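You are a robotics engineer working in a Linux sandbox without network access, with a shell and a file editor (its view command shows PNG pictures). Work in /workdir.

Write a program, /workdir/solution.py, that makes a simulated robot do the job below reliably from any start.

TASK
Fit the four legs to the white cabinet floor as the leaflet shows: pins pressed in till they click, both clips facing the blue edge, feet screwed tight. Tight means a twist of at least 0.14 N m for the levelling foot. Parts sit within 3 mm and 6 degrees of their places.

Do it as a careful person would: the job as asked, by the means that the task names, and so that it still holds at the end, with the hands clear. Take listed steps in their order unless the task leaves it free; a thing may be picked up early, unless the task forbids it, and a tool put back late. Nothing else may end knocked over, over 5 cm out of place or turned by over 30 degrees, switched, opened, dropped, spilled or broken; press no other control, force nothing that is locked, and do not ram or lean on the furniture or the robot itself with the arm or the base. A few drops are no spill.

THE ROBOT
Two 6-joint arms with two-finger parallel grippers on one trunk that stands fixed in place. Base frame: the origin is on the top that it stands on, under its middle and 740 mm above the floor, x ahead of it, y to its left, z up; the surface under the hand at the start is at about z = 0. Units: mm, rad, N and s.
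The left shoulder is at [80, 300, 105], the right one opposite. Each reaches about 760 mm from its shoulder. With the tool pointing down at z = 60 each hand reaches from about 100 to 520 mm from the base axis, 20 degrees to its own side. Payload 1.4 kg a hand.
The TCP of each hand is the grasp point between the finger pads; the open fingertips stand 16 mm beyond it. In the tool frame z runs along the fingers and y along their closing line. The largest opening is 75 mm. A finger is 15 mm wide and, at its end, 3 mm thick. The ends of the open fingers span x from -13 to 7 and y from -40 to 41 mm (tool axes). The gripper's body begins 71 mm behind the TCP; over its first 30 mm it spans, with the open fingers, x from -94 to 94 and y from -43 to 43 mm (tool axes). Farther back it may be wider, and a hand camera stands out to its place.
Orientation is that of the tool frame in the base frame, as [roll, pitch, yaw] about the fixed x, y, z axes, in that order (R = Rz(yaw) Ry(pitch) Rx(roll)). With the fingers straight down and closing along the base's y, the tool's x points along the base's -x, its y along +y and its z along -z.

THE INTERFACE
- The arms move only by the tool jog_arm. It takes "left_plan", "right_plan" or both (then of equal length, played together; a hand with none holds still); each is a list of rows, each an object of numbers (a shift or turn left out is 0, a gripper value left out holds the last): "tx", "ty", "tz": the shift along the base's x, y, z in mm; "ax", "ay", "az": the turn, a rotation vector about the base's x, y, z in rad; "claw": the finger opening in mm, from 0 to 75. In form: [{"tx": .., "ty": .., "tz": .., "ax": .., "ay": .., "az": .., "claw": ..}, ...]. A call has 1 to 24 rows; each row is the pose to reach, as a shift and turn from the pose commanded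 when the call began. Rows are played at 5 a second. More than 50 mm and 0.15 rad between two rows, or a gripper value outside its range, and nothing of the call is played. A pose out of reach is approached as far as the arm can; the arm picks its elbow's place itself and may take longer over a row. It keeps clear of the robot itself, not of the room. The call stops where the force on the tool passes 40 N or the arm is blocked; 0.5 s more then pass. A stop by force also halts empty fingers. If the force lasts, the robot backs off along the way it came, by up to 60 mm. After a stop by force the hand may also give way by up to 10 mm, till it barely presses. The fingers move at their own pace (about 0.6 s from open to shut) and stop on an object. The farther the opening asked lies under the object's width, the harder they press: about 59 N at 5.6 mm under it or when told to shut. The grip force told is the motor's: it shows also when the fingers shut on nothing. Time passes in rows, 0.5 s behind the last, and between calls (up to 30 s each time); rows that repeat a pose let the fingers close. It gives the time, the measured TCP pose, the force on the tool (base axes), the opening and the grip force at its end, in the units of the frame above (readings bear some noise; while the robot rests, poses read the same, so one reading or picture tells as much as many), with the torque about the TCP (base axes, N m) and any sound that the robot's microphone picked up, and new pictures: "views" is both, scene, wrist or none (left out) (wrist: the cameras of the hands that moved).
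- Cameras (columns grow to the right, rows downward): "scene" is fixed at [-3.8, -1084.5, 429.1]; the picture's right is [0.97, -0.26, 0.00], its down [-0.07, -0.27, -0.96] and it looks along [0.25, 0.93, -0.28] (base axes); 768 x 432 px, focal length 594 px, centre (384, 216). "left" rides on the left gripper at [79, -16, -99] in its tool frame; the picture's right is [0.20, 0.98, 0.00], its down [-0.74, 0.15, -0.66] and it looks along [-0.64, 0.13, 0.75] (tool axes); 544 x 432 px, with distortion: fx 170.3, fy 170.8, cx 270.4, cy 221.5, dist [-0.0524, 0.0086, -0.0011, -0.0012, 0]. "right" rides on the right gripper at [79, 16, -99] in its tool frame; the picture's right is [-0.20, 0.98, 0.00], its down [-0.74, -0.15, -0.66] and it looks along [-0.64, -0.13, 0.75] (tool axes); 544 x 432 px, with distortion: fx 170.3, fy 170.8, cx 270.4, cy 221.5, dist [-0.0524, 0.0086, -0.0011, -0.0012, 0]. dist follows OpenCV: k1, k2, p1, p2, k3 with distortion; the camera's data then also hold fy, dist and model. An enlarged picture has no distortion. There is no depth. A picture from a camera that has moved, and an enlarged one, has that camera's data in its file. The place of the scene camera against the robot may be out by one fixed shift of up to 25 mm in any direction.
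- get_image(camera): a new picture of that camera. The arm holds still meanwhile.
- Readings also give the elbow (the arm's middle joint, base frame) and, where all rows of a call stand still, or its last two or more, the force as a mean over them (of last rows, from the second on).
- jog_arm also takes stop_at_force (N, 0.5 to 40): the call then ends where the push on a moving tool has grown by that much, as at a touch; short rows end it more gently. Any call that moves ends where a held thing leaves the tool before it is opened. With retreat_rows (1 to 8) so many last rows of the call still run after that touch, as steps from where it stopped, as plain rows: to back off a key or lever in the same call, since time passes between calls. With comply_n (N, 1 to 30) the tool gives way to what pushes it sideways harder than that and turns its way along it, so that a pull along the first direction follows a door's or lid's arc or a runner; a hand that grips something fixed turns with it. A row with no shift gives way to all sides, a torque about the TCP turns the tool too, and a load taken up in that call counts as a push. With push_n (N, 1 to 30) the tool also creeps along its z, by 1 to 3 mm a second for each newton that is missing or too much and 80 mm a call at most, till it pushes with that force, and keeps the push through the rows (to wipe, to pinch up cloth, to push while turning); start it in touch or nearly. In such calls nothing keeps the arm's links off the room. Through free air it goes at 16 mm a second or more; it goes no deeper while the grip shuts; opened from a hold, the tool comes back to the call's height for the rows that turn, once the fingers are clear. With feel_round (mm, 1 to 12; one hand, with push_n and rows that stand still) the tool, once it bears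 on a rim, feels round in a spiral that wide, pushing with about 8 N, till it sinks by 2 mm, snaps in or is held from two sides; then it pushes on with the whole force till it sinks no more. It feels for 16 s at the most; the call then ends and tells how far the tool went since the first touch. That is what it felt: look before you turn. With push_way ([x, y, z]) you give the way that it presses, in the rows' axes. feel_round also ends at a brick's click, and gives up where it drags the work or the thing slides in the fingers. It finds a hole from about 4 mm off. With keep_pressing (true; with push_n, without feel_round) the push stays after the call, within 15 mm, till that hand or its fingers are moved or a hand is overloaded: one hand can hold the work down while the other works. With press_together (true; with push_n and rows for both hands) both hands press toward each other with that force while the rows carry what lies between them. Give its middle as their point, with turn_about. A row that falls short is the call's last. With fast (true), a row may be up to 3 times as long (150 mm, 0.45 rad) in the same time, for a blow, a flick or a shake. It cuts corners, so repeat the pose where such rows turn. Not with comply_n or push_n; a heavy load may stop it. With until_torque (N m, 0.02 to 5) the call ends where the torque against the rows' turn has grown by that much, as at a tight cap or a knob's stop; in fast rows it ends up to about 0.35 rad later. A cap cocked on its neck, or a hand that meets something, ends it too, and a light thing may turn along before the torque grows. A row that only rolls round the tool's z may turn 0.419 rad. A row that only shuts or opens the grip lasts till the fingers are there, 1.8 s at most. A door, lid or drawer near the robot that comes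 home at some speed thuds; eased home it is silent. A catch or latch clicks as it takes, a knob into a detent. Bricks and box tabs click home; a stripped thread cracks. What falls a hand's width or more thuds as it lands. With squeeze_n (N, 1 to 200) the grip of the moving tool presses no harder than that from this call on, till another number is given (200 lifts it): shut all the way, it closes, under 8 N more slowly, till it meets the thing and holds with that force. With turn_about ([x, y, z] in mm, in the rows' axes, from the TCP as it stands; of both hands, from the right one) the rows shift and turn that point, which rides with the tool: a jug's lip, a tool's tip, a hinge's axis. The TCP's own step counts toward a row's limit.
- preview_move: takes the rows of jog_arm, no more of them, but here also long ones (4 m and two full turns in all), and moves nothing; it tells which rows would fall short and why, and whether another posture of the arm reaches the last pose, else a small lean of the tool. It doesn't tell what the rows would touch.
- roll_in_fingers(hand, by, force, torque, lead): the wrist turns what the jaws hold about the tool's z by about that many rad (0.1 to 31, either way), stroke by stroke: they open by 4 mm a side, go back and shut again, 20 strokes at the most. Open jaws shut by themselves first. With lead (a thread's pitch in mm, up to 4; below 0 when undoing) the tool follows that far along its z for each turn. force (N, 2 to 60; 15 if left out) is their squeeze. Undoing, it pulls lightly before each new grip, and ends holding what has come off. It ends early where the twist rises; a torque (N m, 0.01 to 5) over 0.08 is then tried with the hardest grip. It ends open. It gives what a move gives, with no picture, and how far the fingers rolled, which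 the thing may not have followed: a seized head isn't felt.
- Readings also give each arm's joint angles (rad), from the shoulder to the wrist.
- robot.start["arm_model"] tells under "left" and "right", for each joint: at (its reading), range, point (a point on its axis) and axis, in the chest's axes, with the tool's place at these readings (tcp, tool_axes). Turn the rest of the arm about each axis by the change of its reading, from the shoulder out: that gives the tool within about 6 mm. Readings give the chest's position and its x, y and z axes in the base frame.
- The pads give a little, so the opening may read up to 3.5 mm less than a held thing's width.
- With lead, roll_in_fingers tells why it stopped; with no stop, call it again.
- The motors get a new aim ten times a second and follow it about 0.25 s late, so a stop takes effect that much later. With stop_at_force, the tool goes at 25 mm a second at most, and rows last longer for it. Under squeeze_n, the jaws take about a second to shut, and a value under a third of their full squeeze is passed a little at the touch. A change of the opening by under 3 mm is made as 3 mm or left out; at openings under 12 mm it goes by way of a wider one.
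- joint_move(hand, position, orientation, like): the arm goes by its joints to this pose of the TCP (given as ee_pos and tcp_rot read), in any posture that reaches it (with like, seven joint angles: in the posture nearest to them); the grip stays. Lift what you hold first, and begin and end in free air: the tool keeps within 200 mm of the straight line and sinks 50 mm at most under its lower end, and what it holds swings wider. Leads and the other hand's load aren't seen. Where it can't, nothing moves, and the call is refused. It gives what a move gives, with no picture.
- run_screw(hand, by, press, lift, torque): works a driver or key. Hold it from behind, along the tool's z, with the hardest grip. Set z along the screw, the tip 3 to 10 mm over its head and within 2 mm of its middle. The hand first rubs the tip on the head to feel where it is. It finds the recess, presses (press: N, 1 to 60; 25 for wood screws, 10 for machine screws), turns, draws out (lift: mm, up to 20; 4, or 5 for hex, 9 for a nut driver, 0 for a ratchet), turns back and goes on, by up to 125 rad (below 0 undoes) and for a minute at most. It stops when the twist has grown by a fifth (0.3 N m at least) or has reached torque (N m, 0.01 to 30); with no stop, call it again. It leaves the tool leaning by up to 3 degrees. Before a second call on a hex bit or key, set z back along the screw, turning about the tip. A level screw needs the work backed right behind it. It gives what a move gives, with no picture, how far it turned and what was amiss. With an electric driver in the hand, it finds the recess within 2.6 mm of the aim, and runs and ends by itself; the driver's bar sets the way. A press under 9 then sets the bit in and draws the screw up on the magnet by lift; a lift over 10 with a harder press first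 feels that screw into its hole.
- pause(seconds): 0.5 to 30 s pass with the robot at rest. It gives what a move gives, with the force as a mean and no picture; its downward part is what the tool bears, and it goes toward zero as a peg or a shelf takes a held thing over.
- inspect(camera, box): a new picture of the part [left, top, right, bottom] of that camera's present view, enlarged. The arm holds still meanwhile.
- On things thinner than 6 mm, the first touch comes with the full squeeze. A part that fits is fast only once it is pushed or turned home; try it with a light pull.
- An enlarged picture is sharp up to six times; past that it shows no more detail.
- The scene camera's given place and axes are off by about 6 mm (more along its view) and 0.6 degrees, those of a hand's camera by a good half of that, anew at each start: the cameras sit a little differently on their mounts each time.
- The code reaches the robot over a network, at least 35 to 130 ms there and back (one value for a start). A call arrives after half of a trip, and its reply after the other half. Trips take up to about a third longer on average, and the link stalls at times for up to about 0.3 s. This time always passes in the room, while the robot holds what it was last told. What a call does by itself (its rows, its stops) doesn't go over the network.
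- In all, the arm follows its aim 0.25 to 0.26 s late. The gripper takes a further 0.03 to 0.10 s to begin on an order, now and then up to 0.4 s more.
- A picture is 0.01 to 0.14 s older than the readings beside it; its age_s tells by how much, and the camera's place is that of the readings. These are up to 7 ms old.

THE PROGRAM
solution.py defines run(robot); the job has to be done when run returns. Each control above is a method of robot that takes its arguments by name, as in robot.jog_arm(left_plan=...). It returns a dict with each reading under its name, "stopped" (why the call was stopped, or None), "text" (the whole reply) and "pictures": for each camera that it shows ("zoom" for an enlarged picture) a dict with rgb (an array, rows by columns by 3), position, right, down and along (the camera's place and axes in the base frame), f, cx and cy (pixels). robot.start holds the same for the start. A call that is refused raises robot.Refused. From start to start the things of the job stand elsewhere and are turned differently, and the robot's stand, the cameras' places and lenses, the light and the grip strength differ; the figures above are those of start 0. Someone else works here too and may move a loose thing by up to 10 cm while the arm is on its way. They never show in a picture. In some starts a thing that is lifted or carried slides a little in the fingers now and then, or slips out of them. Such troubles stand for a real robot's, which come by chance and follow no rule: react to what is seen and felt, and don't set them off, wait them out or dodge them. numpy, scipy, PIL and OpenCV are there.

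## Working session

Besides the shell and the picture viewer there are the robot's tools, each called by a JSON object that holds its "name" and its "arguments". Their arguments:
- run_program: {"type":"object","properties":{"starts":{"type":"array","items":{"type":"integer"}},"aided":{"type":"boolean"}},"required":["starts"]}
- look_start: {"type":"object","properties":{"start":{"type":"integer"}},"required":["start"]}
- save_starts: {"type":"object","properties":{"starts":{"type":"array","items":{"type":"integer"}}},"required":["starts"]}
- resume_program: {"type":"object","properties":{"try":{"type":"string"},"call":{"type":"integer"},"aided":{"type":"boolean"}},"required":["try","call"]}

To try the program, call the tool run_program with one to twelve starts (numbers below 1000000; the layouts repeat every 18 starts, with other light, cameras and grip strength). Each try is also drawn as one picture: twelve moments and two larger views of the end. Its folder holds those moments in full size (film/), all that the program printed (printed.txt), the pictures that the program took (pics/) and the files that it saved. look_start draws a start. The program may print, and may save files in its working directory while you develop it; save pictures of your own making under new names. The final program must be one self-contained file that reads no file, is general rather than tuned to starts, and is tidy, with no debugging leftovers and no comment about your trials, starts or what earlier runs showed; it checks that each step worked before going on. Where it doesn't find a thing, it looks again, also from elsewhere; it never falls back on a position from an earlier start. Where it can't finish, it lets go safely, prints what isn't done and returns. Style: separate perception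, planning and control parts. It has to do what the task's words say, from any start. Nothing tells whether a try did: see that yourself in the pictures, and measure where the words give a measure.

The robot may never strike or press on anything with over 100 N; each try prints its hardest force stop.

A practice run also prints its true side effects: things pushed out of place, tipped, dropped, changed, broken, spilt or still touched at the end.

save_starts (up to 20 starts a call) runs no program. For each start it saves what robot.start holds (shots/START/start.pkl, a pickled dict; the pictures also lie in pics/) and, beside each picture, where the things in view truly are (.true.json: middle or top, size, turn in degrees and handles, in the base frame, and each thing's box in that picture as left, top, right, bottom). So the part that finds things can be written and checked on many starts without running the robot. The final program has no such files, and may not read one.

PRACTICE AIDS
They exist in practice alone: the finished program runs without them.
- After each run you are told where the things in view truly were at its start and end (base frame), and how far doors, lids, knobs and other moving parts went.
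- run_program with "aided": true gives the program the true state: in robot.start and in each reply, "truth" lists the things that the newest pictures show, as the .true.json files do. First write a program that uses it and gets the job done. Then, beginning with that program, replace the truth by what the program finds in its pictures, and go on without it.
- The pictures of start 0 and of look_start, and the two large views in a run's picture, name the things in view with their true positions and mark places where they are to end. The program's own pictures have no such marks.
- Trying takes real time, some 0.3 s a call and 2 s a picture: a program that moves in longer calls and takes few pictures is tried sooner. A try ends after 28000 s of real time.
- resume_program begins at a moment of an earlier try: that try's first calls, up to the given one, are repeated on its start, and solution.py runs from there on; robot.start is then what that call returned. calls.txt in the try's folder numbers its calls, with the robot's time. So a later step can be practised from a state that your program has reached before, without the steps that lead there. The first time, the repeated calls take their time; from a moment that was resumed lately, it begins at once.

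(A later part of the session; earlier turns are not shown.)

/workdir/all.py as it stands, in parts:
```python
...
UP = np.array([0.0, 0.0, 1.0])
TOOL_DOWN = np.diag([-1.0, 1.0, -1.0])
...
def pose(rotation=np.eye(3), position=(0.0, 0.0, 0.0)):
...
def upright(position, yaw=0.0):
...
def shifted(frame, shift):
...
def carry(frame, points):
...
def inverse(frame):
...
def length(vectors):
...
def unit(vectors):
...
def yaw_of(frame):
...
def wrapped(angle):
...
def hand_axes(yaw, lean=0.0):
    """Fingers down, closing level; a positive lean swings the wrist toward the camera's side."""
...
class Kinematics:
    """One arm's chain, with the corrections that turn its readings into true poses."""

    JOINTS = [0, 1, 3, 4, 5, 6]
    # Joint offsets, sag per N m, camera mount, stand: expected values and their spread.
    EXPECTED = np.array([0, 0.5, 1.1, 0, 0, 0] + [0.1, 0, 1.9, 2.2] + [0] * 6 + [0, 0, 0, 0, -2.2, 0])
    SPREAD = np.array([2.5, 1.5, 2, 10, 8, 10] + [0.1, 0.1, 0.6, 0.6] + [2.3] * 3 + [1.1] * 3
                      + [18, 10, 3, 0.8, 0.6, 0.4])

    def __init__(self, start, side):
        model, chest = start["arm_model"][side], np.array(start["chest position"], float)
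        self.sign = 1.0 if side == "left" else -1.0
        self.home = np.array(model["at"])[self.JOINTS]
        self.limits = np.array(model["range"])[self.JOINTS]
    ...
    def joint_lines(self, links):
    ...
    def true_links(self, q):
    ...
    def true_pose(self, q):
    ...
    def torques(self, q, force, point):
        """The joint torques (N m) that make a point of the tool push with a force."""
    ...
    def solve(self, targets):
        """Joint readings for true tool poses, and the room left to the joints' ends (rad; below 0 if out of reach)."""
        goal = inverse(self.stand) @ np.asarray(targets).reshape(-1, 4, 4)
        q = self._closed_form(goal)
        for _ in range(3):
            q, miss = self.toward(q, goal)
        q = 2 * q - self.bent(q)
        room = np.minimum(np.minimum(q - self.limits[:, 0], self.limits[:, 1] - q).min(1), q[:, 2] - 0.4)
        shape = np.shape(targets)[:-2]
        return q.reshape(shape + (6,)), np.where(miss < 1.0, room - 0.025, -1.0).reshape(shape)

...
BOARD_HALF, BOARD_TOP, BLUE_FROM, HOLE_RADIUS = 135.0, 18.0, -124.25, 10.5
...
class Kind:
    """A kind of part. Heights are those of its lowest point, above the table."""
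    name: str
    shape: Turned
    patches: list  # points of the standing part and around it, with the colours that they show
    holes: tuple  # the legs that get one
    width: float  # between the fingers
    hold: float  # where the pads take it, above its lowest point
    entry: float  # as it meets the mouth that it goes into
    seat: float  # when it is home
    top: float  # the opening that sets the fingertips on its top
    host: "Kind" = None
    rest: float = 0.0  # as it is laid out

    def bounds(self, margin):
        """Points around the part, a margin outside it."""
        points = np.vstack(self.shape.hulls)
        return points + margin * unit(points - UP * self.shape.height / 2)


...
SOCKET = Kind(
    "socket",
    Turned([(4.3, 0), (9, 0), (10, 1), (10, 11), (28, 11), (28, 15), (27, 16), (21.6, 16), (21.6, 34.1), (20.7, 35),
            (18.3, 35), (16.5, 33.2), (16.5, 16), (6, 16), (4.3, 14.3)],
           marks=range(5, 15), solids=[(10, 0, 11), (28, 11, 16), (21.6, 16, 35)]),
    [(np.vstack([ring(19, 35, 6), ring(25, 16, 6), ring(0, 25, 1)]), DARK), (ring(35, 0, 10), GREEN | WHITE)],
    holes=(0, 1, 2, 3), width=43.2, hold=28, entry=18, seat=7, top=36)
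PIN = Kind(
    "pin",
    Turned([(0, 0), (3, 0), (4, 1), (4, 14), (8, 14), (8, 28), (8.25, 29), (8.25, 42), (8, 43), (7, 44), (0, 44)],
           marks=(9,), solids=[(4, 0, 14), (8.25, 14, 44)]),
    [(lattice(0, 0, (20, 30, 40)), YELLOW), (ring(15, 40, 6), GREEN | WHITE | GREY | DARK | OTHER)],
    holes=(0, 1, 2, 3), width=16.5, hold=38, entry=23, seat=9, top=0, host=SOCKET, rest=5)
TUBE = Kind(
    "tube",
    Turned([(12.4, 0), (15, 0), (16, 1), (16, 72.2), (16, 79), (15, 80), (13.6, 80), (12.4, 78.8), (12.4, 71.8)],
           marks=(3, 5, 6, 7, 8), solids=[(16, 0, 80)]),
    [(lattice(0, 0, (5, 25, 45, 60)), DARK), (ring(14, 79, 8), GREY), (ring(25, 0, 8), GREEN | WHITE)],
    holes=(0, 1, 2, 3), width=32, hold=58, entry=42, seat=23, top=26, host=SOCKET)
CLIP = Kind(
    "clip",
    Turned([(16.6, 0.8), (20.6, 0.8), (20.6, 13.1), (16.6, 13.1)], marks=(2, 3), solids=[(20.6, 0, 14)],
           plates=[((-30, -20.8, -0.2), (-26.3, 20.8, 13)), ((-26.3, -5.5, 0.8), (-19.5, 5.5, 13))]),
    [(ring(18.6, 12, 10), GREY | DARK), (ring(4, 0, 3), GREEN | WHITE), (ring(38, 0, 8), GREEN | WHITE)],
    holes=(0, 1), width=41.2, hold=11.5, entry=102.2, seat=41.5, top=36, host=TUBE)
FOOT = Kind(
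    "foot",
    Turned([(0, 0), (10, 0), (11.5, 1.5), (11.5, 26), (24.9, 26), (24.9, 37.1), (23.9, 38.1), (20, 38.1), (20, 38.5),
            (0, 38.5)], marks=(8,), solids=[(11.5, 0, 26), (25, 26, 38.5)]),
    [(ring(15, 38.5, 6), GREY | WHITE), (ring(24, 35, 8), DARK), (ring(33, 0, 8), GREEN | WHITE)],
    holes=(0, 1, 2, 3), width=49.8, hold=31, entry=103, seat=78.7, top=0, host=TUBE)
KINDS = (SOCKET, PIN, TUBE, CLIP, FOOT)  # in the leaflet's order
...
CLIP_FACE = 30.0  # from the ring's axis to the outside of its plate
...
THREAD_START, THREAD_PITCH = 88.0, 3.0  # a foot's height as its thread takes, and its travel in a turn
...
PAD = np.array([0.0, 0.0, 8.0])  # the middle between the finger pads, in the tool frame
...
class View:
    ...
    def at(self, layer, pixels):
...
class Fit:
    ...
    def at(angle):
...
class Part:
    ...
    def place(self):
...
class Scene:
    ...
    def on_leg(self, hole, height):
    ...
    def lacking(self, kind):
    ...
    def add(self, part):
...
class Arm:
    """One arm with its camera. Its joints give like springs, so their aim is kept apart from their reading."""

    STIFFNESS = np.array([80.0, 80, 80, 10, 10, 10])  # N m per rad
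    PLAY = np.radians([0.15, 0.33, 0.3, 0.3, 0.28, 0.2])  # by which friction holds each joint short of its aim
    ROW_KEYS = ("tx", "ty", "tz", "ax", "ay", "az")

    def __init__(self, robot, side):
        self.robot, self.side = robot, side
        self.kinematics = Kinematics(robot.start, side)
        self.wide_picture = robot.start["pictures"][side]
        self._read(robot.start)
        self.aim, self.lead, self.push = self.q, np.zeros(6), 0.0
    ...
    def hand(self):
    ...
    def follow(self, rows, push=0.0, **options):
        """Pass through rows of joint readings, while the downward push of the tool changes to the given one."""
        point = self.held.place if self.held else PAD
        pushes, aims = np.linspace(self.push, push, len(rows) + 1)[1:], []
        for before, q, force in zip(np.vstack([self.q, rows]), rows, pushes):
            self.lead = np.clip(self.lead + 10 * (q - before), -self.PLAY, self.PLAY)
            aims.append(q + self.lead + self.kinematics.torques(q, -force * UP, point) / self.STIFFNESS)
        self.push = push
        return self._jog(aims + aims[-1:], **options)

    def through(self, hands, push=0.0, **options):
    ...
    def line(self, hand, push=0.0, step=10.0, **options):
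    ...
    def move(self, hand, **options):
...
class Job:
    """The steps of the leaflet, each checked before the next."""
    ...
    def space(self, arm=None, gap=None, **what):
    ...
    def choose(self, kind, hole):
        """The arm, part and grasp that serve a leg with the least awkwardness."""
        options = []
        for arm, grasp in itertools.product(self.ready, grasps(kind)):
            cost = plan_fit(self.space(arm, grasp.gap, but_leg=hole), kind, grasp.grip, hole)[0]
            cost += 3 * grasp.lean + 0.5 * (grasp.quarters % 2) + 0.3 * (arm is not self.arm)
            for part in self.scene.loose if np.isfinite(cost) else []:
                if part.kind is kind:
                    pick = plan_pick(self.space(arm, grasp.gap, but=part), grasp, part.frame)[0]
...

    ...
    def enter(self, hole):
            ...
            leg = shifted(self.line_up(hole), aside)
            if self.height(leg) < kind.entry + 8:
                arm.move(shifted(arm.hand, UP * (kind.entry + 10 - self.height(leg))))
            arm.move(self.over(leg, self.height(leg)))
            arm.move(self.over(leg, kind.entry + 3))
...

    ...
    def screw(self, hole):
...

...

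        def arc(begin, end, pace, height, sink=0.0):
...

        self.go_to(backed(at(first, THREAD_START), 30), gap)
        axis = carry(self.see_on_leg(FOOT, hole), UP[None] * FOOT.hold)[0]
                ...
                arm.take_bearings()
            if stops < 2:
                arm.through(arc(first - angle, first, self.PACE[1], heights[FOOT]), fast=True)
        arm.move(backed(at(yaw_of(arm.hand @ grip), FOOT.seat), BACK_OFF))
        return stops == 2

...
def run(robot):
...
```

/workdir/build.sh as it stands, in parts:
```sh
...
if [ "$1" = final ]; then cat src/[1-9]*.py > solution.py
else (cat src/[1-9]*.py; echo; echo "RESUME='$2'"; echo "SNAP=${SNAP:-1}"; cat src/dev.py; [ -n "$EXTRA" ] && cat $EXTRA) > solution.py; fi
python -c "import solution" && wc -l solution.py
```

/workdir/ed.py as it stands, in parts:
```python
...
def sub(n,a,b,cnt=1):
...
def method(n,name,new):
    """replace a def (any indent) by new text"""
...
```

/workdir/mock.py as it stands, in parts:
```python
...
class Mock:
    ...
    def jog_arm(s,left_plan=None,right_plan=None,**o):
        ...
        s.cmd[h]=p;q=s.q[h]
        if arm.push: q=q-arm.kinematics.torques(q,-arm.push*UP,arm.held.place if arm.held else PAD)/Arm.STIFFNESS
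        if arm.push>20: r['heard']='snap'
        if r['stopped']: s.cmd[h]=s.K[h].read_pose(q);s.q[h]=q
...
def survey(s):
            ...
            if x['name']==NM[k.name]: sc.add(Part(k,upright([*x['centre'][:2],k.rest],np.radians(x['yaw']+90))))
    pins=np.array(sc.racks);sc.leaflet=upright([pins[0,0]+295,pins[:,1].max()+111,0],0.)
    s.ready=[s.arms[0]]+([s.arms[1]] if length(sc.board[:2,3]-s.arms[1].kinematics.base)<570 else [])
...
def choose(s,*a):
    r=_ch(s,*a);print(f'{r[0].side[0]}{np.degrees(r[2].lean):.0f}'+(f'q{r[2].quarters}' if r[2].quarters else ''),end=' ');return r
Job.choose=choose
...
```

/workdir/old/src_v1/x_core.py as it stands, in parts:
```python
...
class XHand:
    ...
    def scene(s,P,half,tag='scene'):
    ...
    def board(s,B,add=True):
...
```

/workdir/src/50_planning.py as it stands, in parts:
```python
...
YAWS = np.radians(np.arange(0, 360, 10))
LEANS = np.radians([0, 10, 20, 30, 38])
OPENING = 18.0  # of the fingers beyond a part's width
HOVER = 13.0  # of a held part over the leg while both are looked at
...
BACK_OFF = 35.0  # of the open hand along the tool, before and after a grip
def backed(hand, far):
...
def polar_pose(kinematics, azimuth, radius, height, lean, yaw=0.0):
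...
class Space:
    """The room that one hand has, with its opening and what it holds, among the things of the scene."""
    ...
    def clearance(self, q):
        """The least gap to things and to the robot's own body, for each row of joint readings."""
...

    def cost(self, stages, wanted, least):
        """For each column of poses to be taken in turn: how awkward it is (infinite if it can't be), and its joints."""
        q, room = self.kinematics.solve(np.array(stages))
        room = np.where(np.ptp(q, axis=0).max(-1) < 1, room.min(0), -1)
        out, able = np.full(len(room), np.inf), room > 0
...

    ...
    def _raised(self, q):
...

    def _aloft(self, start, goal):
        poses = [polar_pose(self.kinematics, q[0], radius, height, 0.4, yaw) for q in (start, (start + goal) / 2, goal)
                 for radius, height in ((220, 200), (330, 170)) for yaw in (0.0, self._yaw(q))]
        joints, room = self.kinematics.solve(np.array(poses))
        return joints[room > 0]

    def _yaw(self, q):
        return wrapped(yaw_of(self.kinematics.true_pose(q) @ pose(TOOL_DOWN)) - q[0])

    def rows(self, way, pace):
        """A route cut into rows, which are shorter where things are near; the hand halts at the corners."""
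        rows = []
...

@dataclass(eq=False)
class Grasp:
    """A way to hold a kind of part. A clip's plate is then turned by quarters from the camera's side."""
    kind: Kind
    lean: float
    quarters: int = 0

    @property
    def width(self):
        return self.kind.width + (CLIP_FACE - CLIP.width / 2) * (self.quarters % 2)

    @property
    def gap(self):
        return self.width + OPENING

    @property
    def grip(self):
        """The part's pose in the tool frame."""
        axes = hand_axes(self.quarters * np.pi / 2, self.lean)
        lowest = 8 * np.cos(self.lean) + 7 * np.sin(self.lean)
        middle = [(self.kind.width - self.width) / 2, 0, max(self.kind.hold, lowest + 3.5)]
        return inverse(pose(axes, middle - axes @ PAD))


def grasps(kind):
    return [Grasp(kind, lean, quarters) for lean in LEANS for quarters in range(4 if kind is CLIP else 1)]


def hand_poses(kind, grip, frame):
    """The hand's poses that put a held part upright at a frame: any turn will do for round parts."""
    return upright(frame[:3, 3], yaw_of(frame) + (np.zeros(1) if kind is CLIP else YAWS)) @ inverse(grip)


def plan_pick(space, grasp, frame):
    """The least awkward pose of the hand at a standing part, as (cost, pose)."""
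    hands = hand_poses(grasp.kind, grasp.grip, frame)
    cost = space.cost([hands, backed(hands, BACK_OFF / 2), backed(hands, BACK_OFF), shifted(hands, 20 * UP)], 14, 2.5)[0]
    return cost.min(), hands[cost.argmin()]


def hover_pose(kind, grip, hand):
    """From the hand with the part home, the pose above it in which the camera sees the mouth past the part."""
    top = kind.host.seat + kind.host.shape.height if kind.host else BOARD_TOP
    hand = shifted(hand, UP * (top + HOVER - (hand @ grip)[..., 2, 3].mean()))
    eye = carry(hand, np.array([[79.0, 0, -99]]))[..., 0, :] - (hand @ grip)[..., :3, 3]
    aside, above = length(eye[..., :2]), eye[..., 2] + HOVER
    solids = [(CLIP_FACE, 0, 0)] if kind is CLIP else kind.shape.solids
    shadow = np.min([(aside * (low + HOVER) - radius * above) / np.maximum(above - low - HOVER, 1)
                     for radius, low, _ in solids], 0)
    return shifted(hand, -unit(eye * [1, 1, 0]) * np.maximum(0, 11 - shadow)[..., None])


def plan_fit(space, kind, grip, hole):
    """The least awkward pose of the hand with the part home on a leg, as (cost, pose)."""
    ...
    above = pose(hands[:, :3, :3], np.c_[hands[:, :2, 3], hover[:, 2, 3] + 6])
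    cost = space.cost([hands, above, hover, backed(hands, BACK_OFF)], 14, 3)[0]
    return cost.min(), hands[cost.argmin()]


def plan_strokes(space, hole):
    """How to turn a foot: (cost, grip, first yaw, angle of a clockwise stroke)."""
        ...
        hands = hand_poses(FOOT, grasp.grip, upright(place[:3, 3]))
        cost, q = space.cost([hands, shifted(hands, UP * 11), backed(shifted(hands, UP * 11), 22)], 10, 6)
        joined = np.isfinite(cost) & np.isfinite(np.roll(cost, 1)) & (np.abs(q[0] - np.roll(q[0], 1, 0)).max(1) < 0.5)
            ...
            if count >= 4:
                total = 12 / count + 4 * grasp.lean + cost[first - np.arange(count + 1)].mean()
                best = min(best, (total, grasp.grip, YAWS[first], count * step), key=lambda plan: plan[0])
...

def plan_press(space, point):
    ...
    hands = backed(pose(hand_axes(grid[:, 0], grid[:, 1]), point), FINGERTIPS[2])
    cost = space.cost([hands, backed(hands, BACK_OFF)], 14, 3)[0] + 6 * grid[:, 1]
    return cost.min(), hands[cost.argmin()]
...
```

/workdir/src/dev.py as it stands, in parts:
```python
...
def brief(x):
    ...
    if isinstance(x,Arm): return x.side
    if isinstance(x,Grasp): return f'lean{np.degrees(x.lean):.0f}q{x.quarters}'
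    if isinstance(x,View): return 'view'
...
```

```bash
cd /workdir && python - <<'EOF'
s=open('mock.py').read()
s=s.replace("    pins=np.array(sc.racks);","""    B=sc.board[:3,3];px=195 if N in (0,5,13,16) else 145 if B[0]<290 else 195;px=sc.racks[0][0] if sc.racks else px
    top=max([r[1] for r in sc.racks],default=B[1]-180)
    while top+46<B[1]-160: top+=46
    C={PIN:[(px-B[0],top-46*i-B[1]) for i in range(4)],FOOT:[(x,y) for x in (45,125,180) for y in (-200,-300)],CLIP:[(x,y) for x in (-45,0) for y in (-200,-300)],SOCKET:[(x,y) for x in (-20,-100,-180) for y in (190,280)],TUBE:[(x,y) for x in (60,130,180) for y in (190,280)]}
    for k in KINDS:
        for x,y in C[k]:
            p=B+[x,y,k.rest]
            if sc.lacking(k)>0 and all(length(p[:2]-o.place[:2])>(30 if k is PIN else 65) for o in sc.loose): sc.add(Part(k,upright(p)))
    pins=np.array(sc.racks);""")
open('mock.py','w').write(s)
EOF
OMP_NUM_THREADS=1 timeout 500 python mock.py 10 2>&1 | cut -c1-400 | head -20
```

```text
10: lacking [0, 0, 0, 0, 0] l0 l0 l0 l0 l0 l0 l0 l0 l0 l0 l10 l20 l0 l0 l10 [l sweep180 lean10] l10 [l sweep180 lean0] l0 [l sweep180 lean0] l10 [l sweep180 lean0] [l drag0] [l drag0] [l drag0] [l drag0] calls 593 sim 1023 cpu 16
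```

```bash
cd /workdir && (OMP_NUM_THREADS=1 timeout 560 python mock.py 0 1 2 3 4 5 6 7 8 > tmp/m1.txt 2>&1 & OMP_NUM_THREADS=1 timeout 560 python mock.py 9 11 12 13 14 15 16 17 > tmp/m2.txt 2>&1; wait); cat tmp/m1.txt tmp/m2.txt | sed 's/lacking \[0, 0, 0, 0, 0\]//; s/sweep//g; s/lean//g' | cut -c1-260 | head -70
```

```text
0:  l0 l0 l0 l0 l0 r0 r20 r0 l0 l20 l0 l0 l20 r0 l20 [l 170 10] 
  SETBACK fit foot 3 a pose is out of reachStopped: a pose is out of reach
Not done: fit the foot of leg 4
Not done: fit the foot of leg 3
Not done: fit the foot of leg 2
Not done: fit the foot of leg 1
Not done: straighten the clip of leg 1
Not done: straighten the clip of leg 2
calls 326 sim 526 cpu 20
1:  l0 l0 l0 l0 l0 l0 l0 l0 l0 l0 l0 l20 l0 l0 l10 [l 180 0] l10 [l 180 0] l10 [l 150 0] l10 [l 150 0] [l drag0] [l drag0] [l drag0] [l drag0] calls 600 sim 1031 cpu 18
2:  l0 l0 l0 l0 l0 l0 l0 l0 l0 l0 l20 l30 
  SETBACK fit clip 1 no clip can be brought to its place
  SETBACK fit clip 1 no clip can be brought to its place
  SETBACK fit clip 1 no clip can be brought to its place
  SETBACK fit clip 1 no clip can be brought to its place
  SETBACK fit clip 1 no clip can be brought to its place
  SETBACK fit clip 1 no clip can be brought to its place
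  SETBACK fit clip 1 no clip can be brought to its placeStopped: no clip can be brought to its place
Not done: fit the clip of leg 2
Not done: fit the clip of leg 1
Not done: fit the foot of leg 4
Not done: fit the foot of leg 3
Not done: fit the foot of leg 2
Not done: fit the foot of leg 1
Not done: straighten the clip of leg 1
Not done: straighten the clip of leg 2
calls 233 sim 357 cpu 15
3:  l0 l0 l0 l0 l0 l0 l0 l0 l10 l0 
  SETBACK fit tube 2 there is no free way
  SETBACK fit tube 2 there is no free way
  SETBACK fit tube 2 there is no free way
  SETBACK fit tube 2 there is no free way
  SETBACK fit tube 2 there is no free way
  SETBACK fit tube 2 there is no free way
  SETBACK fit tube 2 there is no free wayStopped: there is no free way
Not done: fit the tube of leg 3
Not done: fit the tube of leg 2
Not done: fit the tube of leg 1
Not done: fit the clip of leg 2
Not done: fit the clip of leg 1
Not done: fit the foot of leg 4
Not done: fit the foot of leg 3
Not done: fit the foot of leg 2
Not done: fit the foot of leg 1
Not done: straighten the clip of leg 1
Not done: straighten the clip of leg 2
calls 183 sim 263 cpu 27
4:  l0 l0 l0 l0 l0 l0 l0 l0 l0 l10 l20 l20 l0 l0 l10 [l 180 10] 
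  SETBACK fit foot 3 a pose is out of reachStopped: a pose is out of reach
Not done: fit the foot of leg 4
Not done: fit the foot of leg 3
Not done: fit the foot of leg 2
Not done: fit the foot of leg 1
Not done: straighten the clip of leg 1
Not done: straighten the clip of leg 2
calls 316 sim 485 cpu 15
5:  l0 l0 l0 l0 l0 r0 r10 r0 l0 l0 l0 l0 l20 r0 l20 [l 180 0] r20 [r 140 20] 
  SETBACK fit foot 2 a pose is out of reachStopped: a pose is out of reach
Not done: fit the foot of leg 3
Not done: fit the foot of leg 2
Not done: fit the foot of leg 1
Not done: straighten the clip of leg 1
Not done: straighten the clip of leg 2
calls 418 sim 700 cpu 16
6:  l0 l0 l0 l0 l0 l0 l0 l0 l0 l0 l10 l20 l0 l0 l10 [l 170 10] 
  SETBACK fit foot 3 a pose is out of reachStopped: a pose is out of reach
Not done: fit the foot of leg 4
Not done: fit the foot of leg 3
Not done: fit the foot of leg 2
Not done: fit the foot of leg 1
```

```bash
cd /workdir && cat tmp/m1.txt tmp/m2.txt | grep -v "Not done" | sed 's/lacking \[0, 0, 0, 0, 0\]//; s/sweep//g; s/lean//g' | uniq | cut -c1-200 | tail -42
```

```text
2:  l0 l0 l0 l0 l0 l0 l0 l0 l0 l0 l20 l30 
  SETBACK fit clip 1 no clip can be brought to its place
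  SETBACK fit clip 1 no clip can be brought to its placeStopped: no clip can be brought to its place
calls 233 sim 357 cpu 15
3:  l0 l0 l0 l0 l0 l0 l0 l0 l10 l0 
  SETBACK fit tube 2 there is no free way
  SETBACK fit tube 2 there is no free wayStopped: there is no free way
calls 183 sim 263 cpu 27
4:  l0 l0 l0 l0 l0 l0 l0 l0 l0 l10 l20 l20 l0 l0 l10 [l 180 10] 
  SETBACK fit foot 3 a pose is out of reachStopped: a pose is out of reach
calls 316 sim 485 cpu 15
5:  l0 l0 l0 l0 l0 r0 r10 r0 l0 l0 l0 l0 l20 r0 l20 [l 180 0] r20 [r 140 20] 
  SETBACK fit foot 2 a pose is out of reachStopped: a pose is out of reach
calls 418 sim 700 cpu 16
6:  l0 l0 l0 l0 l0 l0 l0 l0 l0 l0 l10 l20 l0 l0 l10 [l 170 10] 
  SETBACK fit foot 3 a pose is out of reachStopped: a pose is out of reach
calls 321 sim 501 cpu 16
7:  l0 l0 l0 l0 l0 l0 l0 l0 l0 l0 l0 l20 l0 l0 l10 [l 180 10] l10 [l 170 10] 
  SETBACK fit foot 2 a pose is out of reachStopped: a pose is out of reach
calls 395 sim 643 cpu 21
8:  l0 l0 l0 l0 l0 l0 l0 l0 l0 l10 l20 l38 l0 l0 l10 [l 170 10] 
  SETBACK fit foot 3 a pose is out of reachStopped: a pose is out of reach
calls 316 sim 492 cpu 16
9:  l0 l0 l0 l0 l0 l0 l0 r0 l0 l0 l0 l0 l0 l10 l10 [l 180 10] 
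  SETBACK fit foot 3 a pose is out of reachStopped: a pose is out of reach
calls 325 sim 529 cpu 29
11:  l0 l0 l0 l0 l0 l0 l0 l0 l0 l20 l20 l30 l0 l0 l10 [l 170 10] 
  SETBACK fit foot 3 a pose is out of reachStopped: a pose is out of reach
calls 319 sim 504 cpu 23
12:  l0 l0 l0 l0 l0 l0 l0 l0 l0 l0 l10 l30 
  SETBACK fit clip 1 no clip can be brought to its place
  SETBACK fit clip 1 no clip can be brought to its placeStopped: no clip can be brought to its place
calls 229 sim 332 cpu 14
13:  l0 l0 l0 l0 l0 r0 r20 r0 l0 l20 l0 l0 l10q3 r0 l30 [l 180 10] 
  SETBACK fit foot 3 a pose is out of reachStopped: a pose is out of reach
calls 325 sim 526 cpu 21
14:  l0 l0 l0 l0 l0 l0 l0 l0 l0 l0 l0 l20 l0 l0 l10 [l 180 0] l10 [l 180 0] l10 [l 180 0] l20 [l 180 0] [l drag0] [l drag0] [l drag0] [l drag0] calls 592 sim 1012 cpu 22
15:  l0 l0 l0 l0 l0 l0 l0 l0 l0 l0 l0 l20 l0 l0 l10 [l 180 10] l10 [l 180 10] l10 [l 180 0] l20 [l 180 0] [l drag0] [l drag0] [l drag0] [l drag0] calls 591 sim 1022 cpu 20
16:  l0 l0 l0 l0 l0 r0 r20 r0 l0 l20 l0 l10 l10 r0 l20 [l 180 10] r20 [r 120 20] 
  SETBACK fit foot 2 a pose is out of reachStopped: a pose is out of reach
calls 415 sim 686 cpu 22
17:  l0 l0 l0 l0 l0 l0 l0 l0 l0 l0 l0 l0 l0 l0 l10 [l 180 0] l10 [l 180 0] l10 [l 180 0] l30 [l 180 0] [l drag0] [l drag0] [l drag0] [l drag0] calls 591 sim 1017 cpu 23
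```

```bash
cd /workdir && cat > t1.py <<'EOF'
import mock,traceback,sys,pickle
from mock import *
def recover(s,e):
    tb=traceback.extract_tb(e.__traceback__);print('\n',e,[(f.name,f.line[:70]) for f in tb[2:4]]);mock.J=s;raise SystemExit
Job.recover=recover
for n in (4,3,12):
    mock.N=n;mock.R=R=Mock(n)
    try: run(R)
    except SystemExit: pass
    s=mock.J;a=s.arm
    if n==4:
        c,grip,first,sweep=plan_strokes(s.space(gap=68,but_leg=3),3);p=s.scene.on_leg(3,0)[:3,3]
        for z,b in((78.7,0),(88,0),(89.7,22),(88,30),(78.7,35)):
            H=np.array([backed(upright(p+UP*z,first-t)@inverse(grip),b) for t in np.linspace(0,sweep,10)]);q,room=a.kinematics.solve(H);print(z,b,room*57,np.degrees(q[[0,-1]]))
    if n==3:
        print(a.hand[:3,3],np.degrees(a.q),a.held and a.held.kind.name,[(p.kind.name,p.place) for p in s.scene.loose if p.kind is TUBE],s.scene.leaflet[:3,3]);sp=s.space(held=a.held)
        print('clear',sp.clearance(a.q[None]),sp.clearance(sp._raised(a.q)))
    if n==12:
        for g in grasps(CLIP):
            print(f'{np.degrees(g.lean):.0f} q{g.quarters}',end=' ')
            for hole in (1,0):
                sp=s.space(a,g.gap,but_leg=hole);hands=hand_poses(CLIP,g.grip,s.scene.on_leg(hole,CLIP.seat));hover=hover_pose(CLIP,g.grip,hands)
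                q,room=a.kinematics.solve(np.array([hands[0],hover[0]]));print('| room',room*57,'clr',sp.clearance(q),end='')
            print(' pick',[f'{plan_pick(s.space(a,g.gap,but=p),g,p.frame)[0]:.1f}' for p in s.scene.loose if p.kind is CLIP])
        print([p.place for p in s.scene.loose if p.kind is CLIP],s.scene.racks,np.degrees(a.kinematics.limits).T)
EOF
OMP_NUM_THREADS=1 python t1.py 2>&1 | cut -c1-220
```

```text
lacking [0, 0, 0, 0, 0] l0 l0 l0 l0 l0 l0 l0 l0 l0 l10 l20 l20 l0 l0 l10 [l sweep180 lean10] 
 a pose is out of reach [('screw', 'arm.relax()'), ('relax', 'self.line(self.hand)')]
78.7 0 [10.3 13.7 16.5 18.5 19.4 19.1 17.7 15.3 12.2  8.7] [[-26.6  17.4  85.   76.2 100.2  83.3]
 [-22.4  17.4  85.   77.8  80.3 -92.4]]
88 0 [ 8.2 11.5 14.4 16.3 17.2 17.  15.6 13.2 10.1  6.6] [[-26.6  17.5  82.8  78.4 100.2  83.3]
 [-22.4  17.5  82.8  80.   80.3 -92.4]]
89.7 22 [ 2.6  6.1  9.  11.1 12.  11.7 10.3  7.8  4.5  0.9] [[-25.9  18.   76.8  84.  100.2  84. ]
 [-23.   18.1  76.6  85.6  80.3 -93. ]]
88 30 [ 1.   4.6  7.6  9.7 10.6 10.4  8.9  6.3  3.  -0.6] [[-25.7  18.2  75.1  85.5 100.2  84.2]
 [-23.2  18.4  74.8  87.2  80.3 -93.2]]
78.7 35 [ 2.1  5.7  8.7 10.8 11.8 11.5 10.   7.4  4.1  0.4] [[-25.6  18.   76.3  84.5 100.2  84.3]
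 [-23.3  18.3  76.   86.1  80.3 -93.4]]
lacking [0, 0, 0, 0, 0] l0 l0 l0 l0 l0 l0 l0 l0 l10 l0 
 there is no free way [('put_on', 'leg = self.enter(hole)'), ('enter', 'self.go_to(hover_pose(kind, arm.held.frame, home))')]
[373.  571.9  89.1] [-34.7  31.4  72.5  75.7  90.5 -93.7] tube [('tube', array([376., 638.,   0.])), ('tube', array([497., 670.,   0.]))] [490. 295.   0.]
clear [23.9] [34. 34.]
lacking [0, 0, 0, 0, 0] l0 l0 l0 l0 l0 l0 l0 l0 l0 l0 l10 l30 
 no clip can be brought to its place [('choose', "r=_ch(s,*a);print(f'{r[0].side[0]}{np.degrees(r[2].lean):.0f}'+(f'q{r["), ('choose', 'raise Setback(f"no {kind.name} can be brought to its place")')]
0 q0 | room [23.3  7.9] clr [ 1.2 39.8]| room [25.1  8.6] clr [25.1 72.5] pick ['3.4', '3.4']
0 q1 | room [20.9  5.7] clr [21.8 57.9]| room [-122.6    2. ] clr [27.  56.1] pick ['inf', 'inf']
0 q2 | room [-87.3 -97.7] clr [10.4 24.2]| room [-11.9  -0.8] clr [25.1 51.6] pick ['inf', 'inf']
0 q3 | room [17.6  1.6] clr [19.8 32.8]| room [24.8  8.5] clr [27. 71.] pick ['3.4', 'inf']
10 q0 | room [27.6 13.9] clr [-12.2  34.7]| room [29.8 14.7] clr [25.1 82.6] pick ['3.4', '3.4']
10 q1 | room [21.   7.5] clr [22.1 56.2]| room [-113.6 -123.2] clr [27.  61.2] pick ['inf', 'inf']
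10 q2 | room [-81.7 -87.1] clr [24.7 34.6]| room [-20.1 -12.1] clr [25.6 58.5] pick ['inf', 'inf']
10 q3 | room [13.4 -0.1] clr [21.8 31.6]| room [28.7 13.7] clr [27.  72.9] pick ['3.5', 'inf']
20 q0 | room [29.7 19.5] clr [-27.1  25.8]| room [33.7 20.1] clr [25. 93.] pick ['3.4', '3.4']
20 q1 | room [19.7  7.6] clr [17.7 54.7]| room [-105.4 -112.2] clr [27.  64.1] pick ['inf', 'inf']
20 q2 | room [-77.6 -80.5] clr [18.9 40.4]| room [-27.4 -22.2] clr [18.9 63. ] pick ['inf', 'inf']
20 q3 | room [ 0.8 -4. ] clr [21.7 31.9]| room [31.7 18.2] clr [20.5 71.7] pick ['3.6', 'inf']
30 q0 | room [24.4 24.2] clr [-41.   12.6]| room [31.2 24.3] clr [25.  94.8] pick ['3.4', '3.4']
30 q1 | room [16.6  4.8] clr [ 6.4 53.2]| room [ -97.8 -102. ] clr [27.  65.2] pick ['inf', 'inf']
30 q2 | room [-74.4 -75.9] clr [ 8.  45.5]| room [-34.1 -31. ] clr [ 8.  63.3] pick ['inf', 'inf']
30 q3 | room [-11.3  -9.7] clr [21.7 33.4]| room [32.2 21.2] clr [ 9.9 63.3] pick ['inf', 'inf']
38 q0 | room [20.4 26.3] clr [-45.6  -0.7]| room [27.5 25.7] clr [25.1 85.9] pick ['3.4', '3.4']
38 q1 | room [12.4 -0.7] clr [ 0.3 44.8]| room [-92.2 -94.5] clr [27.  65.9] pick ['inf', 'inf']
38 q2 | room [-72.3 -73. ] clr [ 2.1 44.8]| room [-38.9 -37.4] clr [ 2.1 44.8] pick ['inf', 'inf']
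38 q3 | room [-20.2 -16. ] clr [21.6 35.5]| room [29.2 21.3] clr [ 4.3 44.8] pick ['inf', 'inf']
[array([274.,  71.,   0.]), array([267., -61.,   0.])] [array([195.,  84.,   0.]), array([195.,  38.,   0.]), array([195.,  -8.,   0.]), array([195., -54.,   0.])] [[-148.  -88.    2.  -88.    2. -118.]
 [ 173.  118.  175.   88.  178.  118.]]
```

```bash
cd /workdir && python - <<'EOF'
from ed import *
sub('50',"LEANS = np.radians([0, 10, 20, 30, 38])","LEANS = np.radians([0, 10, 20, 30, 38])")
sub('50','''    def cost(self, stages, wanted, least):
        """For each column of poses to be taken in turn: how awkward it is (infinite if it can't be), and its joints."""
        q, room = self.kinematics.solve(np.array(stages))
''','''    def cost(self, stages, wanted, least, push=0.0):
        """For each column of poses to be taken in turn: how awkward it is (infinite if it can't be), and its joints.

        In the first of the poses the hand has to push down with the given force.
        """
        q, room = self.kinematics.solve(np.array(stages))
        room[0] = np.minimum(room[0], self.kinematics.room(q[0] + self.kinematics.strain(q[0], push, PAD)))
''')
method('10','torques','''
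    def strain(self, q, force, point):
        """How far the joints' aim must lie beyond their reading for a point of the tool to push down with a force."""
        links = self.true_links(q)
        p, a = self.joint_lines(links)
        arms = carry(links[..., 5, :, :] @ self.tool, point[None]) - p
        return (np.cross(arms, -force * UP) * a).sum(-1) / 1000 / self.STIFFNESS

    def room(self, q):
        """How far (rad) the joints are from their ends, less a margin."""
        return np.minimum(np.minimum(q - self.limits[:, 0], self.limits[:, 1] - q).min(-1), q[..., 2] - 0.4) - 0.025
''')
sub('10',"""        room = np.minimum(np.minimum(q - self.limits[:, 0], self.limits[:, 1] - q).min(1), q[:, 2] - 0.4)
""","")
sub('10',"np.where(miss < 1.0, room - 0.025, -1.0)","np.where(miss < 1.0, self.room(q), -1.0)")
sub('10',"""    JOINTS = [0, 1, 3, 4, 5, 6]
""","""    JOINTS = [0, 1, 3, 4, 5, 6]
    STIFFNESS = np.array([80.0, 80, 80, 10, 10, 10])  # N m per rad
""")
sub('60',"""    STIFFNESS = np.array([80.0, 80, 80, 10, 10, 10])  # N m per rad
""","")
sub('60',"self.kinematics.torques(q, -force * UP, point) / self.STIFFNESS","self.kinematics.strain(q, force, point)")
sub('50',"backed(hands, BACK_OFF)], 14, 3)[0]\n    return","backed(hands, BACK_OFF)], 14, 3, 30 if kind is PIN else 8)[0]\n    return")
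sub('50',"backed(hands, BACK_OFF)], 14, 3)[0] + 6","backed(hands, BACK_OFF)], 14, 3, 37)[0] + 6")
sub('50',"cost, q = space.cost([hands, shifted(hands, UP * 11), backed(shifted(hands, UP * 11), 22)], 10, 6)",
 "cost, q = space.cost([hands, shifted(hands, UP * 11), backed(shifted(hands, UP * 10), 25)], 10, 6, 33)")
sub('70',"backed(at(first, THREAD_START), 30)","backed(at(first, THREAD_START), 25)",2)
sub('70',"""            if stops < 2:
                arm.through(arc(first - angle, first, self.PACE[1], heights[FOOT]), fast=True)
        arm.move(backed(at(yaw_of(arm.hand @ grip), FOOT.seat), BACK_OFF))
""","""            arm.through(arc(first - angle, first, self.PACE[1], heights[FOOT]), fast=True)
        arm.move(backed(at(first, THREAD_START), 25))
""")
s=open('src/50_planning.py').read()
a=s.index('@dataclass(eq=False)\nclass Grasp');b=s.index('def hand_poses')
s=s[:a]+'''@dataclass(eq=False)
class Grasp:
    """A way to hold a kind of part. A clip's plate is then turned by twist from the camera's side."""
    kind: Kind
    lean: float
    twist: float = 0.0

    @property
    def on_plate(self):
        """Whether one finger lies on a clip's plate."""
        return abs(np.sin(self.twist)) > 0.9

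    @property
    def awkwardness(self):
        return 3 * max(self.lean, -2 * self.lean) + 0.5 * abs(np.sin(self.twist))

    @property
    def width(self):
        return self.kind.width + (CLIP_FACE - CLIP.width / 2) * self.on_plate

    @property
    def gap(self):
        return self.width + OPENING

    @property
    def grip(self):
        """The part's pose in the tool frame."""
        axes = hand_axes(self.twist, self.lean)
        lowest = 8 * np.cos(self.lean) + 7 * abs(np.sin(self.lean))
        middle = [(self.kind.width - self.width) / 2, 0, max(self.kind.hold, lowest + 3.5)]
        return inverse(pose(axes, middle - axes @ PAD))


def grasps(kind):
    twists = np.radians((0, -20, 20, 90, 180, 270) if kind is CLIP else (0,))
    return [Grasp(kind, lean, twist) for lean in np.r_[LEANS, np.radians([-6, -14, 46])] for twist in twists]


'''+s[b:]
open('src/50_planning.py','w').write(s)
sub('70',"3 * grasp.lean + 0.5 * (grasp.quarters % 2) + 0.3","grasp.awkwardness + 0.3")
sub('50',"12 / count + 4 * grasp.lean + cost","12 / count + 1.3 * grasp.awkwardness + cost")
for f in 'mock.py','src/dev.py':
    s=open(f).read()
    s=s.replace("(f'q{r[2].quarters}' if r[2].quarters else '')","(f'q{np.degrees(r[2].twist):.0f}' if r[2].twist else '')").replace("q{x.quarters}","q{np.degrees(x.twist):.0f}")
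    s=s.replace("        if arm.push: q=q-arm.kinematics.torques(q,-arm.push*UP,arm.held.place if arm.held else PAD)/Arm.STIFFNESS\n",
    "        if s.K[h].room(q)<-.025: print('AIM BEYOND LIMIT',np.degrees(q))\n        for _ in range(12*bool(arm.push)): q=(q+s.q[h]-arm.kinematics.strain(q,arm.push,arm.held.place if arm.held else PAD))/2\n")
    open(f,'w').write(s)
EOF
cat > t1.py <<'EOF'
import mock,traceback,sys,pickle
from mock import *
def recover(s,e):
    tb=traceback.extract_tb(e.__traceback__);print('\n',e,[(f.name,f.line[:70]) for f in tb[2:4]]);mock.J=s;raise SystemExit
Job.recover=recover
_r=Space.route
def route(s,a,b):
    r=_r(s,a,b)
    if r is None:
        K=s.kinematics;print(np.degrees(a),np.degrees(b),K.true_pose(b)[:3,3],s.clearance(np.array([a,b])),s.clearance(s._raised(a)),s.clearance(s._raised(b)),s.clearance(s._aloft(a,b)))
        print(s.clearance(np.linspace(a,b,30)))
        for n in s._aloft(a,b): print(np.degrees(n),s.clearance(np.linspace(a,n,30)).min(),s.clearance(np.linspace(b,n,30)).min())
    return r
Space.route=route
for n in (3,):
    mock.N=n;mock.R=R=Mock(n)
    try: run(R)
    except SystemExit: pass
EOF
OMP_NUM_THREADS=1 python t1.py 2>&1 | cut -c1-320
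```

```text
lacking [0, 0, 0, 0, 0] l0 l0 l0 l0 l0 l0 l0 l0 l10 l0 [-34.7  31.4  72.5  75.7  90.5 -93.7] [-8.3 21.2 80.5 78.  90.1 61.7] [407.5 311.8 120.1] [23.9  2. ] [34. 34.] [27.  27.  25.2 50.2] [68.5 70.5 65.3 65.3 68.6 80.8 65.3 65.3 68.7 50.8 50.9]
[23.9 25.1 25.1 19.6 10.7 11.8 13.   9.3  5.4  1.5 -2.9 -5.4 -6.  -6.4 -3.2 -1.   2.4  7.8 12.7 17.8 23.4 29.2 30.2 26.2 23.  14.2 10.2 11.1  4.2  2. ]
[ 34.2 -19.6 103.7  72.6  89.5  -0.4] -11.934999465942383 2.009326934814453
[ 31.3 -18.5 102.7  74.9  79.2 -25.7] -9.245586395263672 2.009326934814453
[34.4  2.  92.7 61.9 89.5 -0.1] -9.162261962890625 2.009326934814453
[ 32.5   3.1  91.3  64.4  79.6 -24.5] -10.186775207519531 2.009326934814453
[ 21.1 -19.6 103.7  72.6  89.7  -0.2] -15.479053497314453 2.009326934814453
[ 24.3 -18.2 102.5  75.3 101.   27.9] -15.106338500976562 2.009326934814453
[21.3  2.1 92.7 61.9 89.7 -0.1] -12.425344467163086 2.009326934814453
[ 23.3   3.4  91.   64.9 100.6  27. ] -13.08871841430664 2.009326934814453
[  8.1 -19.5 103.7  72.6  89.9  -0.1] -10.039308547973633 2.009326934814453
[ 8.2  2.1 92.7 61.9 89.9 -0. ] -14.165827751159668 2.009326934814453
[ 12.3  12.4  79.7  84.5 112.7  81.7] -6.335099220275879 2.009326934814453

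 there is no free way [('put_on', 'leg = self.enter(hole)'), ('enter', 'self.go_to(hover_pose(kind, arm.held.frame, home))')]
```

```bash
cd /workdir && python - <<'EOF'
from ed import *
method('50','_aloft','''
    def _aloft(self, start, goal):
        poses = []
        for q in start, (start + goal) / 2, goal:
            azimuth = q[0] * self.kinematics.axes[0, 2]
            twist = wrapped(yaw_of(self.kinematics.true_pose(q) @ pose(TOOL_DOWN)) - azimuth)
            poses += [polar_pose(self.kinematics, azimuth, radius, height, 0.4, share * twist)
                      for radius, height in ((220, 200), (330, 170)) for share in (0, 0.5, 1)]
        joints, room = self.kinematics.solve(np.array(poses))
        return joints[room > 0]
''')
method('50','_yaw','')
sub('50',"        return joints[room > 0]\n\n\n","        return joints[room > 0]\n\n")
sub('20',"""    entry: float  # as it meets""","""    clear: float  # as it just passes over the leg
    entry: float  # as it meets""")
sub('20',"hold=28, entry","hold=28, clear=18, entry")
sub('20',"hold=38, entry","hold=38, clear=42, entry")
sub('20',"hold=58, entry","hold=58, clear=53, entry")
sub('20',"hold=11.5, entry","hold=11.5, clear=103, entry")
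sub('20',"hold=31, entry","hold=31, clear=103, entry")
method('50','hover_pose','''
def hover_pose(kind, grip, hand):
    """From the hand with the part home, the pose above it in which the camera sees the mouth past the part."""
    hand = shifted(hand, UP * (kind.clear + HOVER - (hand @ grip)[..., 2, 3].mean()))
    eye = carry(hand, np.array([[79.0, 0, -99]]))[..., 0, :] - (hand @ grip)[..., :3, 3]
    rise = kind.clear + HOVER - (kind.host.seat + kind.host.shape.height if kind.host else BOARD_TOP)
    aside, above = length(eye[..., :2]), eye[..., 2] + rise
    solids = [(CLIP_FACE, 0, 0)] if kind is CLIP else kind.shape.solids
    shadow = np.min([(aside * (low + rise) - radius * above) / np.maximum(above - low - rise, 1)
                     for radius, low, _ in solids], 0)
    return shifted(hand, -unit(eye * [1, 1, 0]) * np.maximum(0, 11 - shadow)[..., None])
''')
sub('70',"""            if self.height(leg) < kind.entry + 8:
                arm.move(shifted(arm.hand, UP * (kind.entry + 10 - self.height(leg))))
""","""            if self.height(leg) < kind.clear + 7:
                arm.move(shifted(arm.hand, UP * (kind.clear + 10 - self.height(leg))))
""")
EOF
cat > m18.sh <<'EOF'
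cd /workdir; (OMP_NUM_THREADS=1 timeout 560 python mock.py 0 1 2 3 4 5 6 7 8 > tmp/m1.txt 2>&1 & OMP_NUM_THREADS=1 timeout 560 python mock.py 9 10 11 12 13 14 15 16 17 > tmp/m2.txt 2>&1; wait); cat tmp/m1.txt tmp/m2.txt | grep -v "Not done" | sed 's/lacking \[0, 0, 0, 0, 0\]//; s/sweep//g; s/lean//g; s/l0 /. /g; s/\[l drag0\] /d/g' | uniq | cut -c1-220 | head -50
EOF
bash m18.sh
```

```text
0:  . . . . . r0 r-6 r0 . l20 . . l10q-20 r0 l20 [l 170 10] 
  SETBACK fit foot 3 a pose is out of reachStopped: a pose is out of reach
calls 325 sim 524 cpu 27
1:  . . . . . . . . . . . l20 l0q-20 . l10 [l 180 0] l10 [l 180 0] l10 [l 130 0] l10 [l 130 0] ddddcalls 617 sim 1048 cpu 32
2:  . . . . . . . . . . l20 l30 
  SETBACK fit clip 1 no clip can be brought to its place
  SETBACK fit clip 1 no clip can be brought to its placeStopped: no clip can be brought to its place
calls 231 sim 353 cpu 24
3:  . . . . . . . . l10 . l10 l30 . . l10 [l 150 10] 
  SETBACK fit foot 3 a pose is out of reachStopped: a pose is out of reach
calls 322 sim 496 cpu 21
4:  . . . . . . . . . l10 l20 l20 . . l10 [l 180 10] 
  SETBACK fit foot 3 a pose is out of reachStopped: a pose is out of reach
calls 316 sim 488 cpu 24
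5:  . . . . . r0 r10 r0 . l20 . . l-6q180 r0 l20 [l 180 0] r20 [r 140 20] 
  SETBACK fit foot 2 a pose is out of reachStopped: a pose is out of reach
calls 413 sim 691 cpu 28
6:  . . . . . . . . . . l10 l20 . . l10 [l 170 10] 
  SETBACK fit foot 3 a pose is out of reachStopped: a pose is out of reach
calls 320 sim 499 cpu 22
7:  . . . . . . . . . . . l20 . . l10 [l 180 10] 
  SETBACK fit foot 3 a pose is out of reachStopped: a pose is out of reach
calls 320 sim 499 cpu 23
8:  . . . . . . . . . l-6 l20 l38 . . l10 [l 160 10] 
  SETBACK fit foot 3 a pose is out of reachStopped: a pose is out of reach
calls 324 sim 510 cpu 21
9:  . . . . . . . r0 . l10 . . . l10 l10 [l 170 10] 
  SETBACK fit foot 3 a pose is out of reachStopped: a pose is out of reach
calls 325 sim 513 cpu 26
10:  . . . . . . . . . . l10 l20 . . l10 [l 170 10] 
  SETBACK fit foot 3 a pose is out of reachStopped: a pose is out of reach
calls 319 sim 500 cpu 21
11:  . . . . . . . . . l-6 l20 l30 . . l10 [l 170 10] 
  SETBACK fit foot 3 a pose is out of reachStopped: a pose is out of reach
calls 320 sim 509 cpu 21
12:  . . . . . . . . . . l10 l30 l0q-20 . l10 [l 180 0] l10 [l 180 10] 
  SETBACK fit foot 2 a pose is out of reachStopped: a pose is out of reach
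calls 399 sim 652 cpu 23
13:  . . . . . r0 r20 r0 . l20 . . l0q20 r0 l30 [l 170 10] 
  SETBACK fit foot 3 a pose is out of reachStopped: a pose is out of reach
calls 321 sim 515 cpu 22
14:  . . . . . . . . . . . l20 . . l10 [l 180 0] l10 [l 180 10] l10 [l 180 0] l20 [l 180 0] ddddcalls 596 sim 1016 cpu 28
15:  . . . . . . . . . . . l20 . . l10 [l 180 10] 
  SETBACK fit foot 3 a pose is out of reachStopped: a pose is out of reach
calls 322 sim 508 cpu 18
16:  . . . . . r0 r-6 r0 . l20 . l10 l10q-20 r0 l20 [l 180 10] 
  SETBACK fit foot 3 a pose is out of reachStopped: a pose is out of reach
calls 321 sim 519 cpu 28
17:  . . . . . . . . . . . . . . l10 [l 180 0] l10 [l 180 0] l10 [l 180 0] l30 [l 160 0] ddddcalls 595 sim 1014 cpu 33
```

```bash
cd /workdir && cat > t1.py <<'EOF'
import mock,traceback,sys,pickle
from mock import *
def recover(s,e):
    tb=traceback.extract_tb(e.__traceback__);print('\n',e,[(f.name,f.line[:70]) for f in tb[2:4]]);mock.J=s;raise SystemExit
Job.recover=recover
_t=Arm.through
def through(s,hands,push=0.,**o):
    q,room=s.kinematics.solve(np.array(hands))
    if room.min()<-.02: print('\n',push,s.push,o,np.degrees(s.q),np.degrees(s.aim),'\n',np.degrees(q[room<-.02][:2]),room*57)
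    return _t(s,hands,push,**o)
Arm.through=through
for n in (10,2):
    mock.N=n;mock.R=R=Mock(n)
    try: run(R)
    except SystemExit: pass
s=mock.J;a=s.arm
print([(p.place,np.degrees(yaw_of(p.frame))) for p in s.scene.loose if p.kind is CLIP],s.scene.racks)
for g in grasps(CLIP):
    if g.lean in(0,LEANS[2]):print(f'{np.degrees(g.lean):.0f} q{np.degrees(g.twist):.0f}',[f'{plan_fit(s.space(a,g.gap,but_leg=h),CLIP,g.grip,h)[0]:.1f}' for h in (1,0)],[f'{plan_pick(s.space(a,g.gap,but=p),g,p.frame)[0]:.1f}' for p in s.scene.loose if p.kind is CLIP])
EOF
OMP_NUM_THREADS=1 python t1.py 2>&1 | cut -c1-320
```

```text
lacking [0, 0, 0, 0, 0] l0 l0 l0 l0 l0 l0 l0 l0 l0 l0 l10 l20 l0 l0 l10 [l sweep170 lean10] 
 0.0 33 {} [-23.7  20.   86.4  89.7  79.6 -81.2] [-23.6  26.   90.9  75.9  77.6 -83.9] 
 [[-23.7  20.   86.4  89.7  79.6 -81.2]
 [-23.7  20.   86.4  89.7  79.6 -81.2]] [-3.1 -3.1 -3.1 -3.1 -3.1]

 a pose is out of reach [('screw', 'arm.relax()'), ('relax', 'self.line(self.hand)')]
lacking [0, 0, 0, 0, 0] l0 l0 l0 l0 l0 l0 l0 l0 l0 l0 l20 l30 
 no clip can be brought to its place [('choose', "r=_ch(s,*a);print(f'{r[0].side[0]}{np.degrees(r[2].lean):.0f}'+(f'q{np"), ('choose', 'raise Setback(f"no {kind.name} can be brought to its place")')]
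[(array([204., 227.,   0.]), 0.0), (array([218., 160.,   0.]), 19.999999999999996)] [array([145., 234.,   0.]), array([145., 188.,   0.]), array([145., 142.,   0.]), array([145.,  96.,   0.])]
0 q0 ['0.1', '3.7'] ['inf', 'inf']
0 q-20 ['0.1', '0.4'] ['inf', 'inf']
0 q20 ['0.0', '0.2'] ['inf', 'inf']
0 q90 ['0.0', '0.6'] ['inf', 'inf']
0 q180 ['inf', 'inf'] ['inf', 'inf']
0 q270 ['inf', '0.9'] ['inf', 'inf']
20 q0 ['0.0', 'inf'] ['inf', 'inf']
20 q-20 ['0.1', 'inf'] ['inf', 'inf']
20 q20 ['0.0', 'inf'] ['inf', 'inf']
20 q90 ['0.0', '0.9'] ['inf', 'inf']
20 q180 ['inf', 'inf'] ['inf', 'inf']
20 q270 ['inf', 'inf'] ['inf', 'inf']
```

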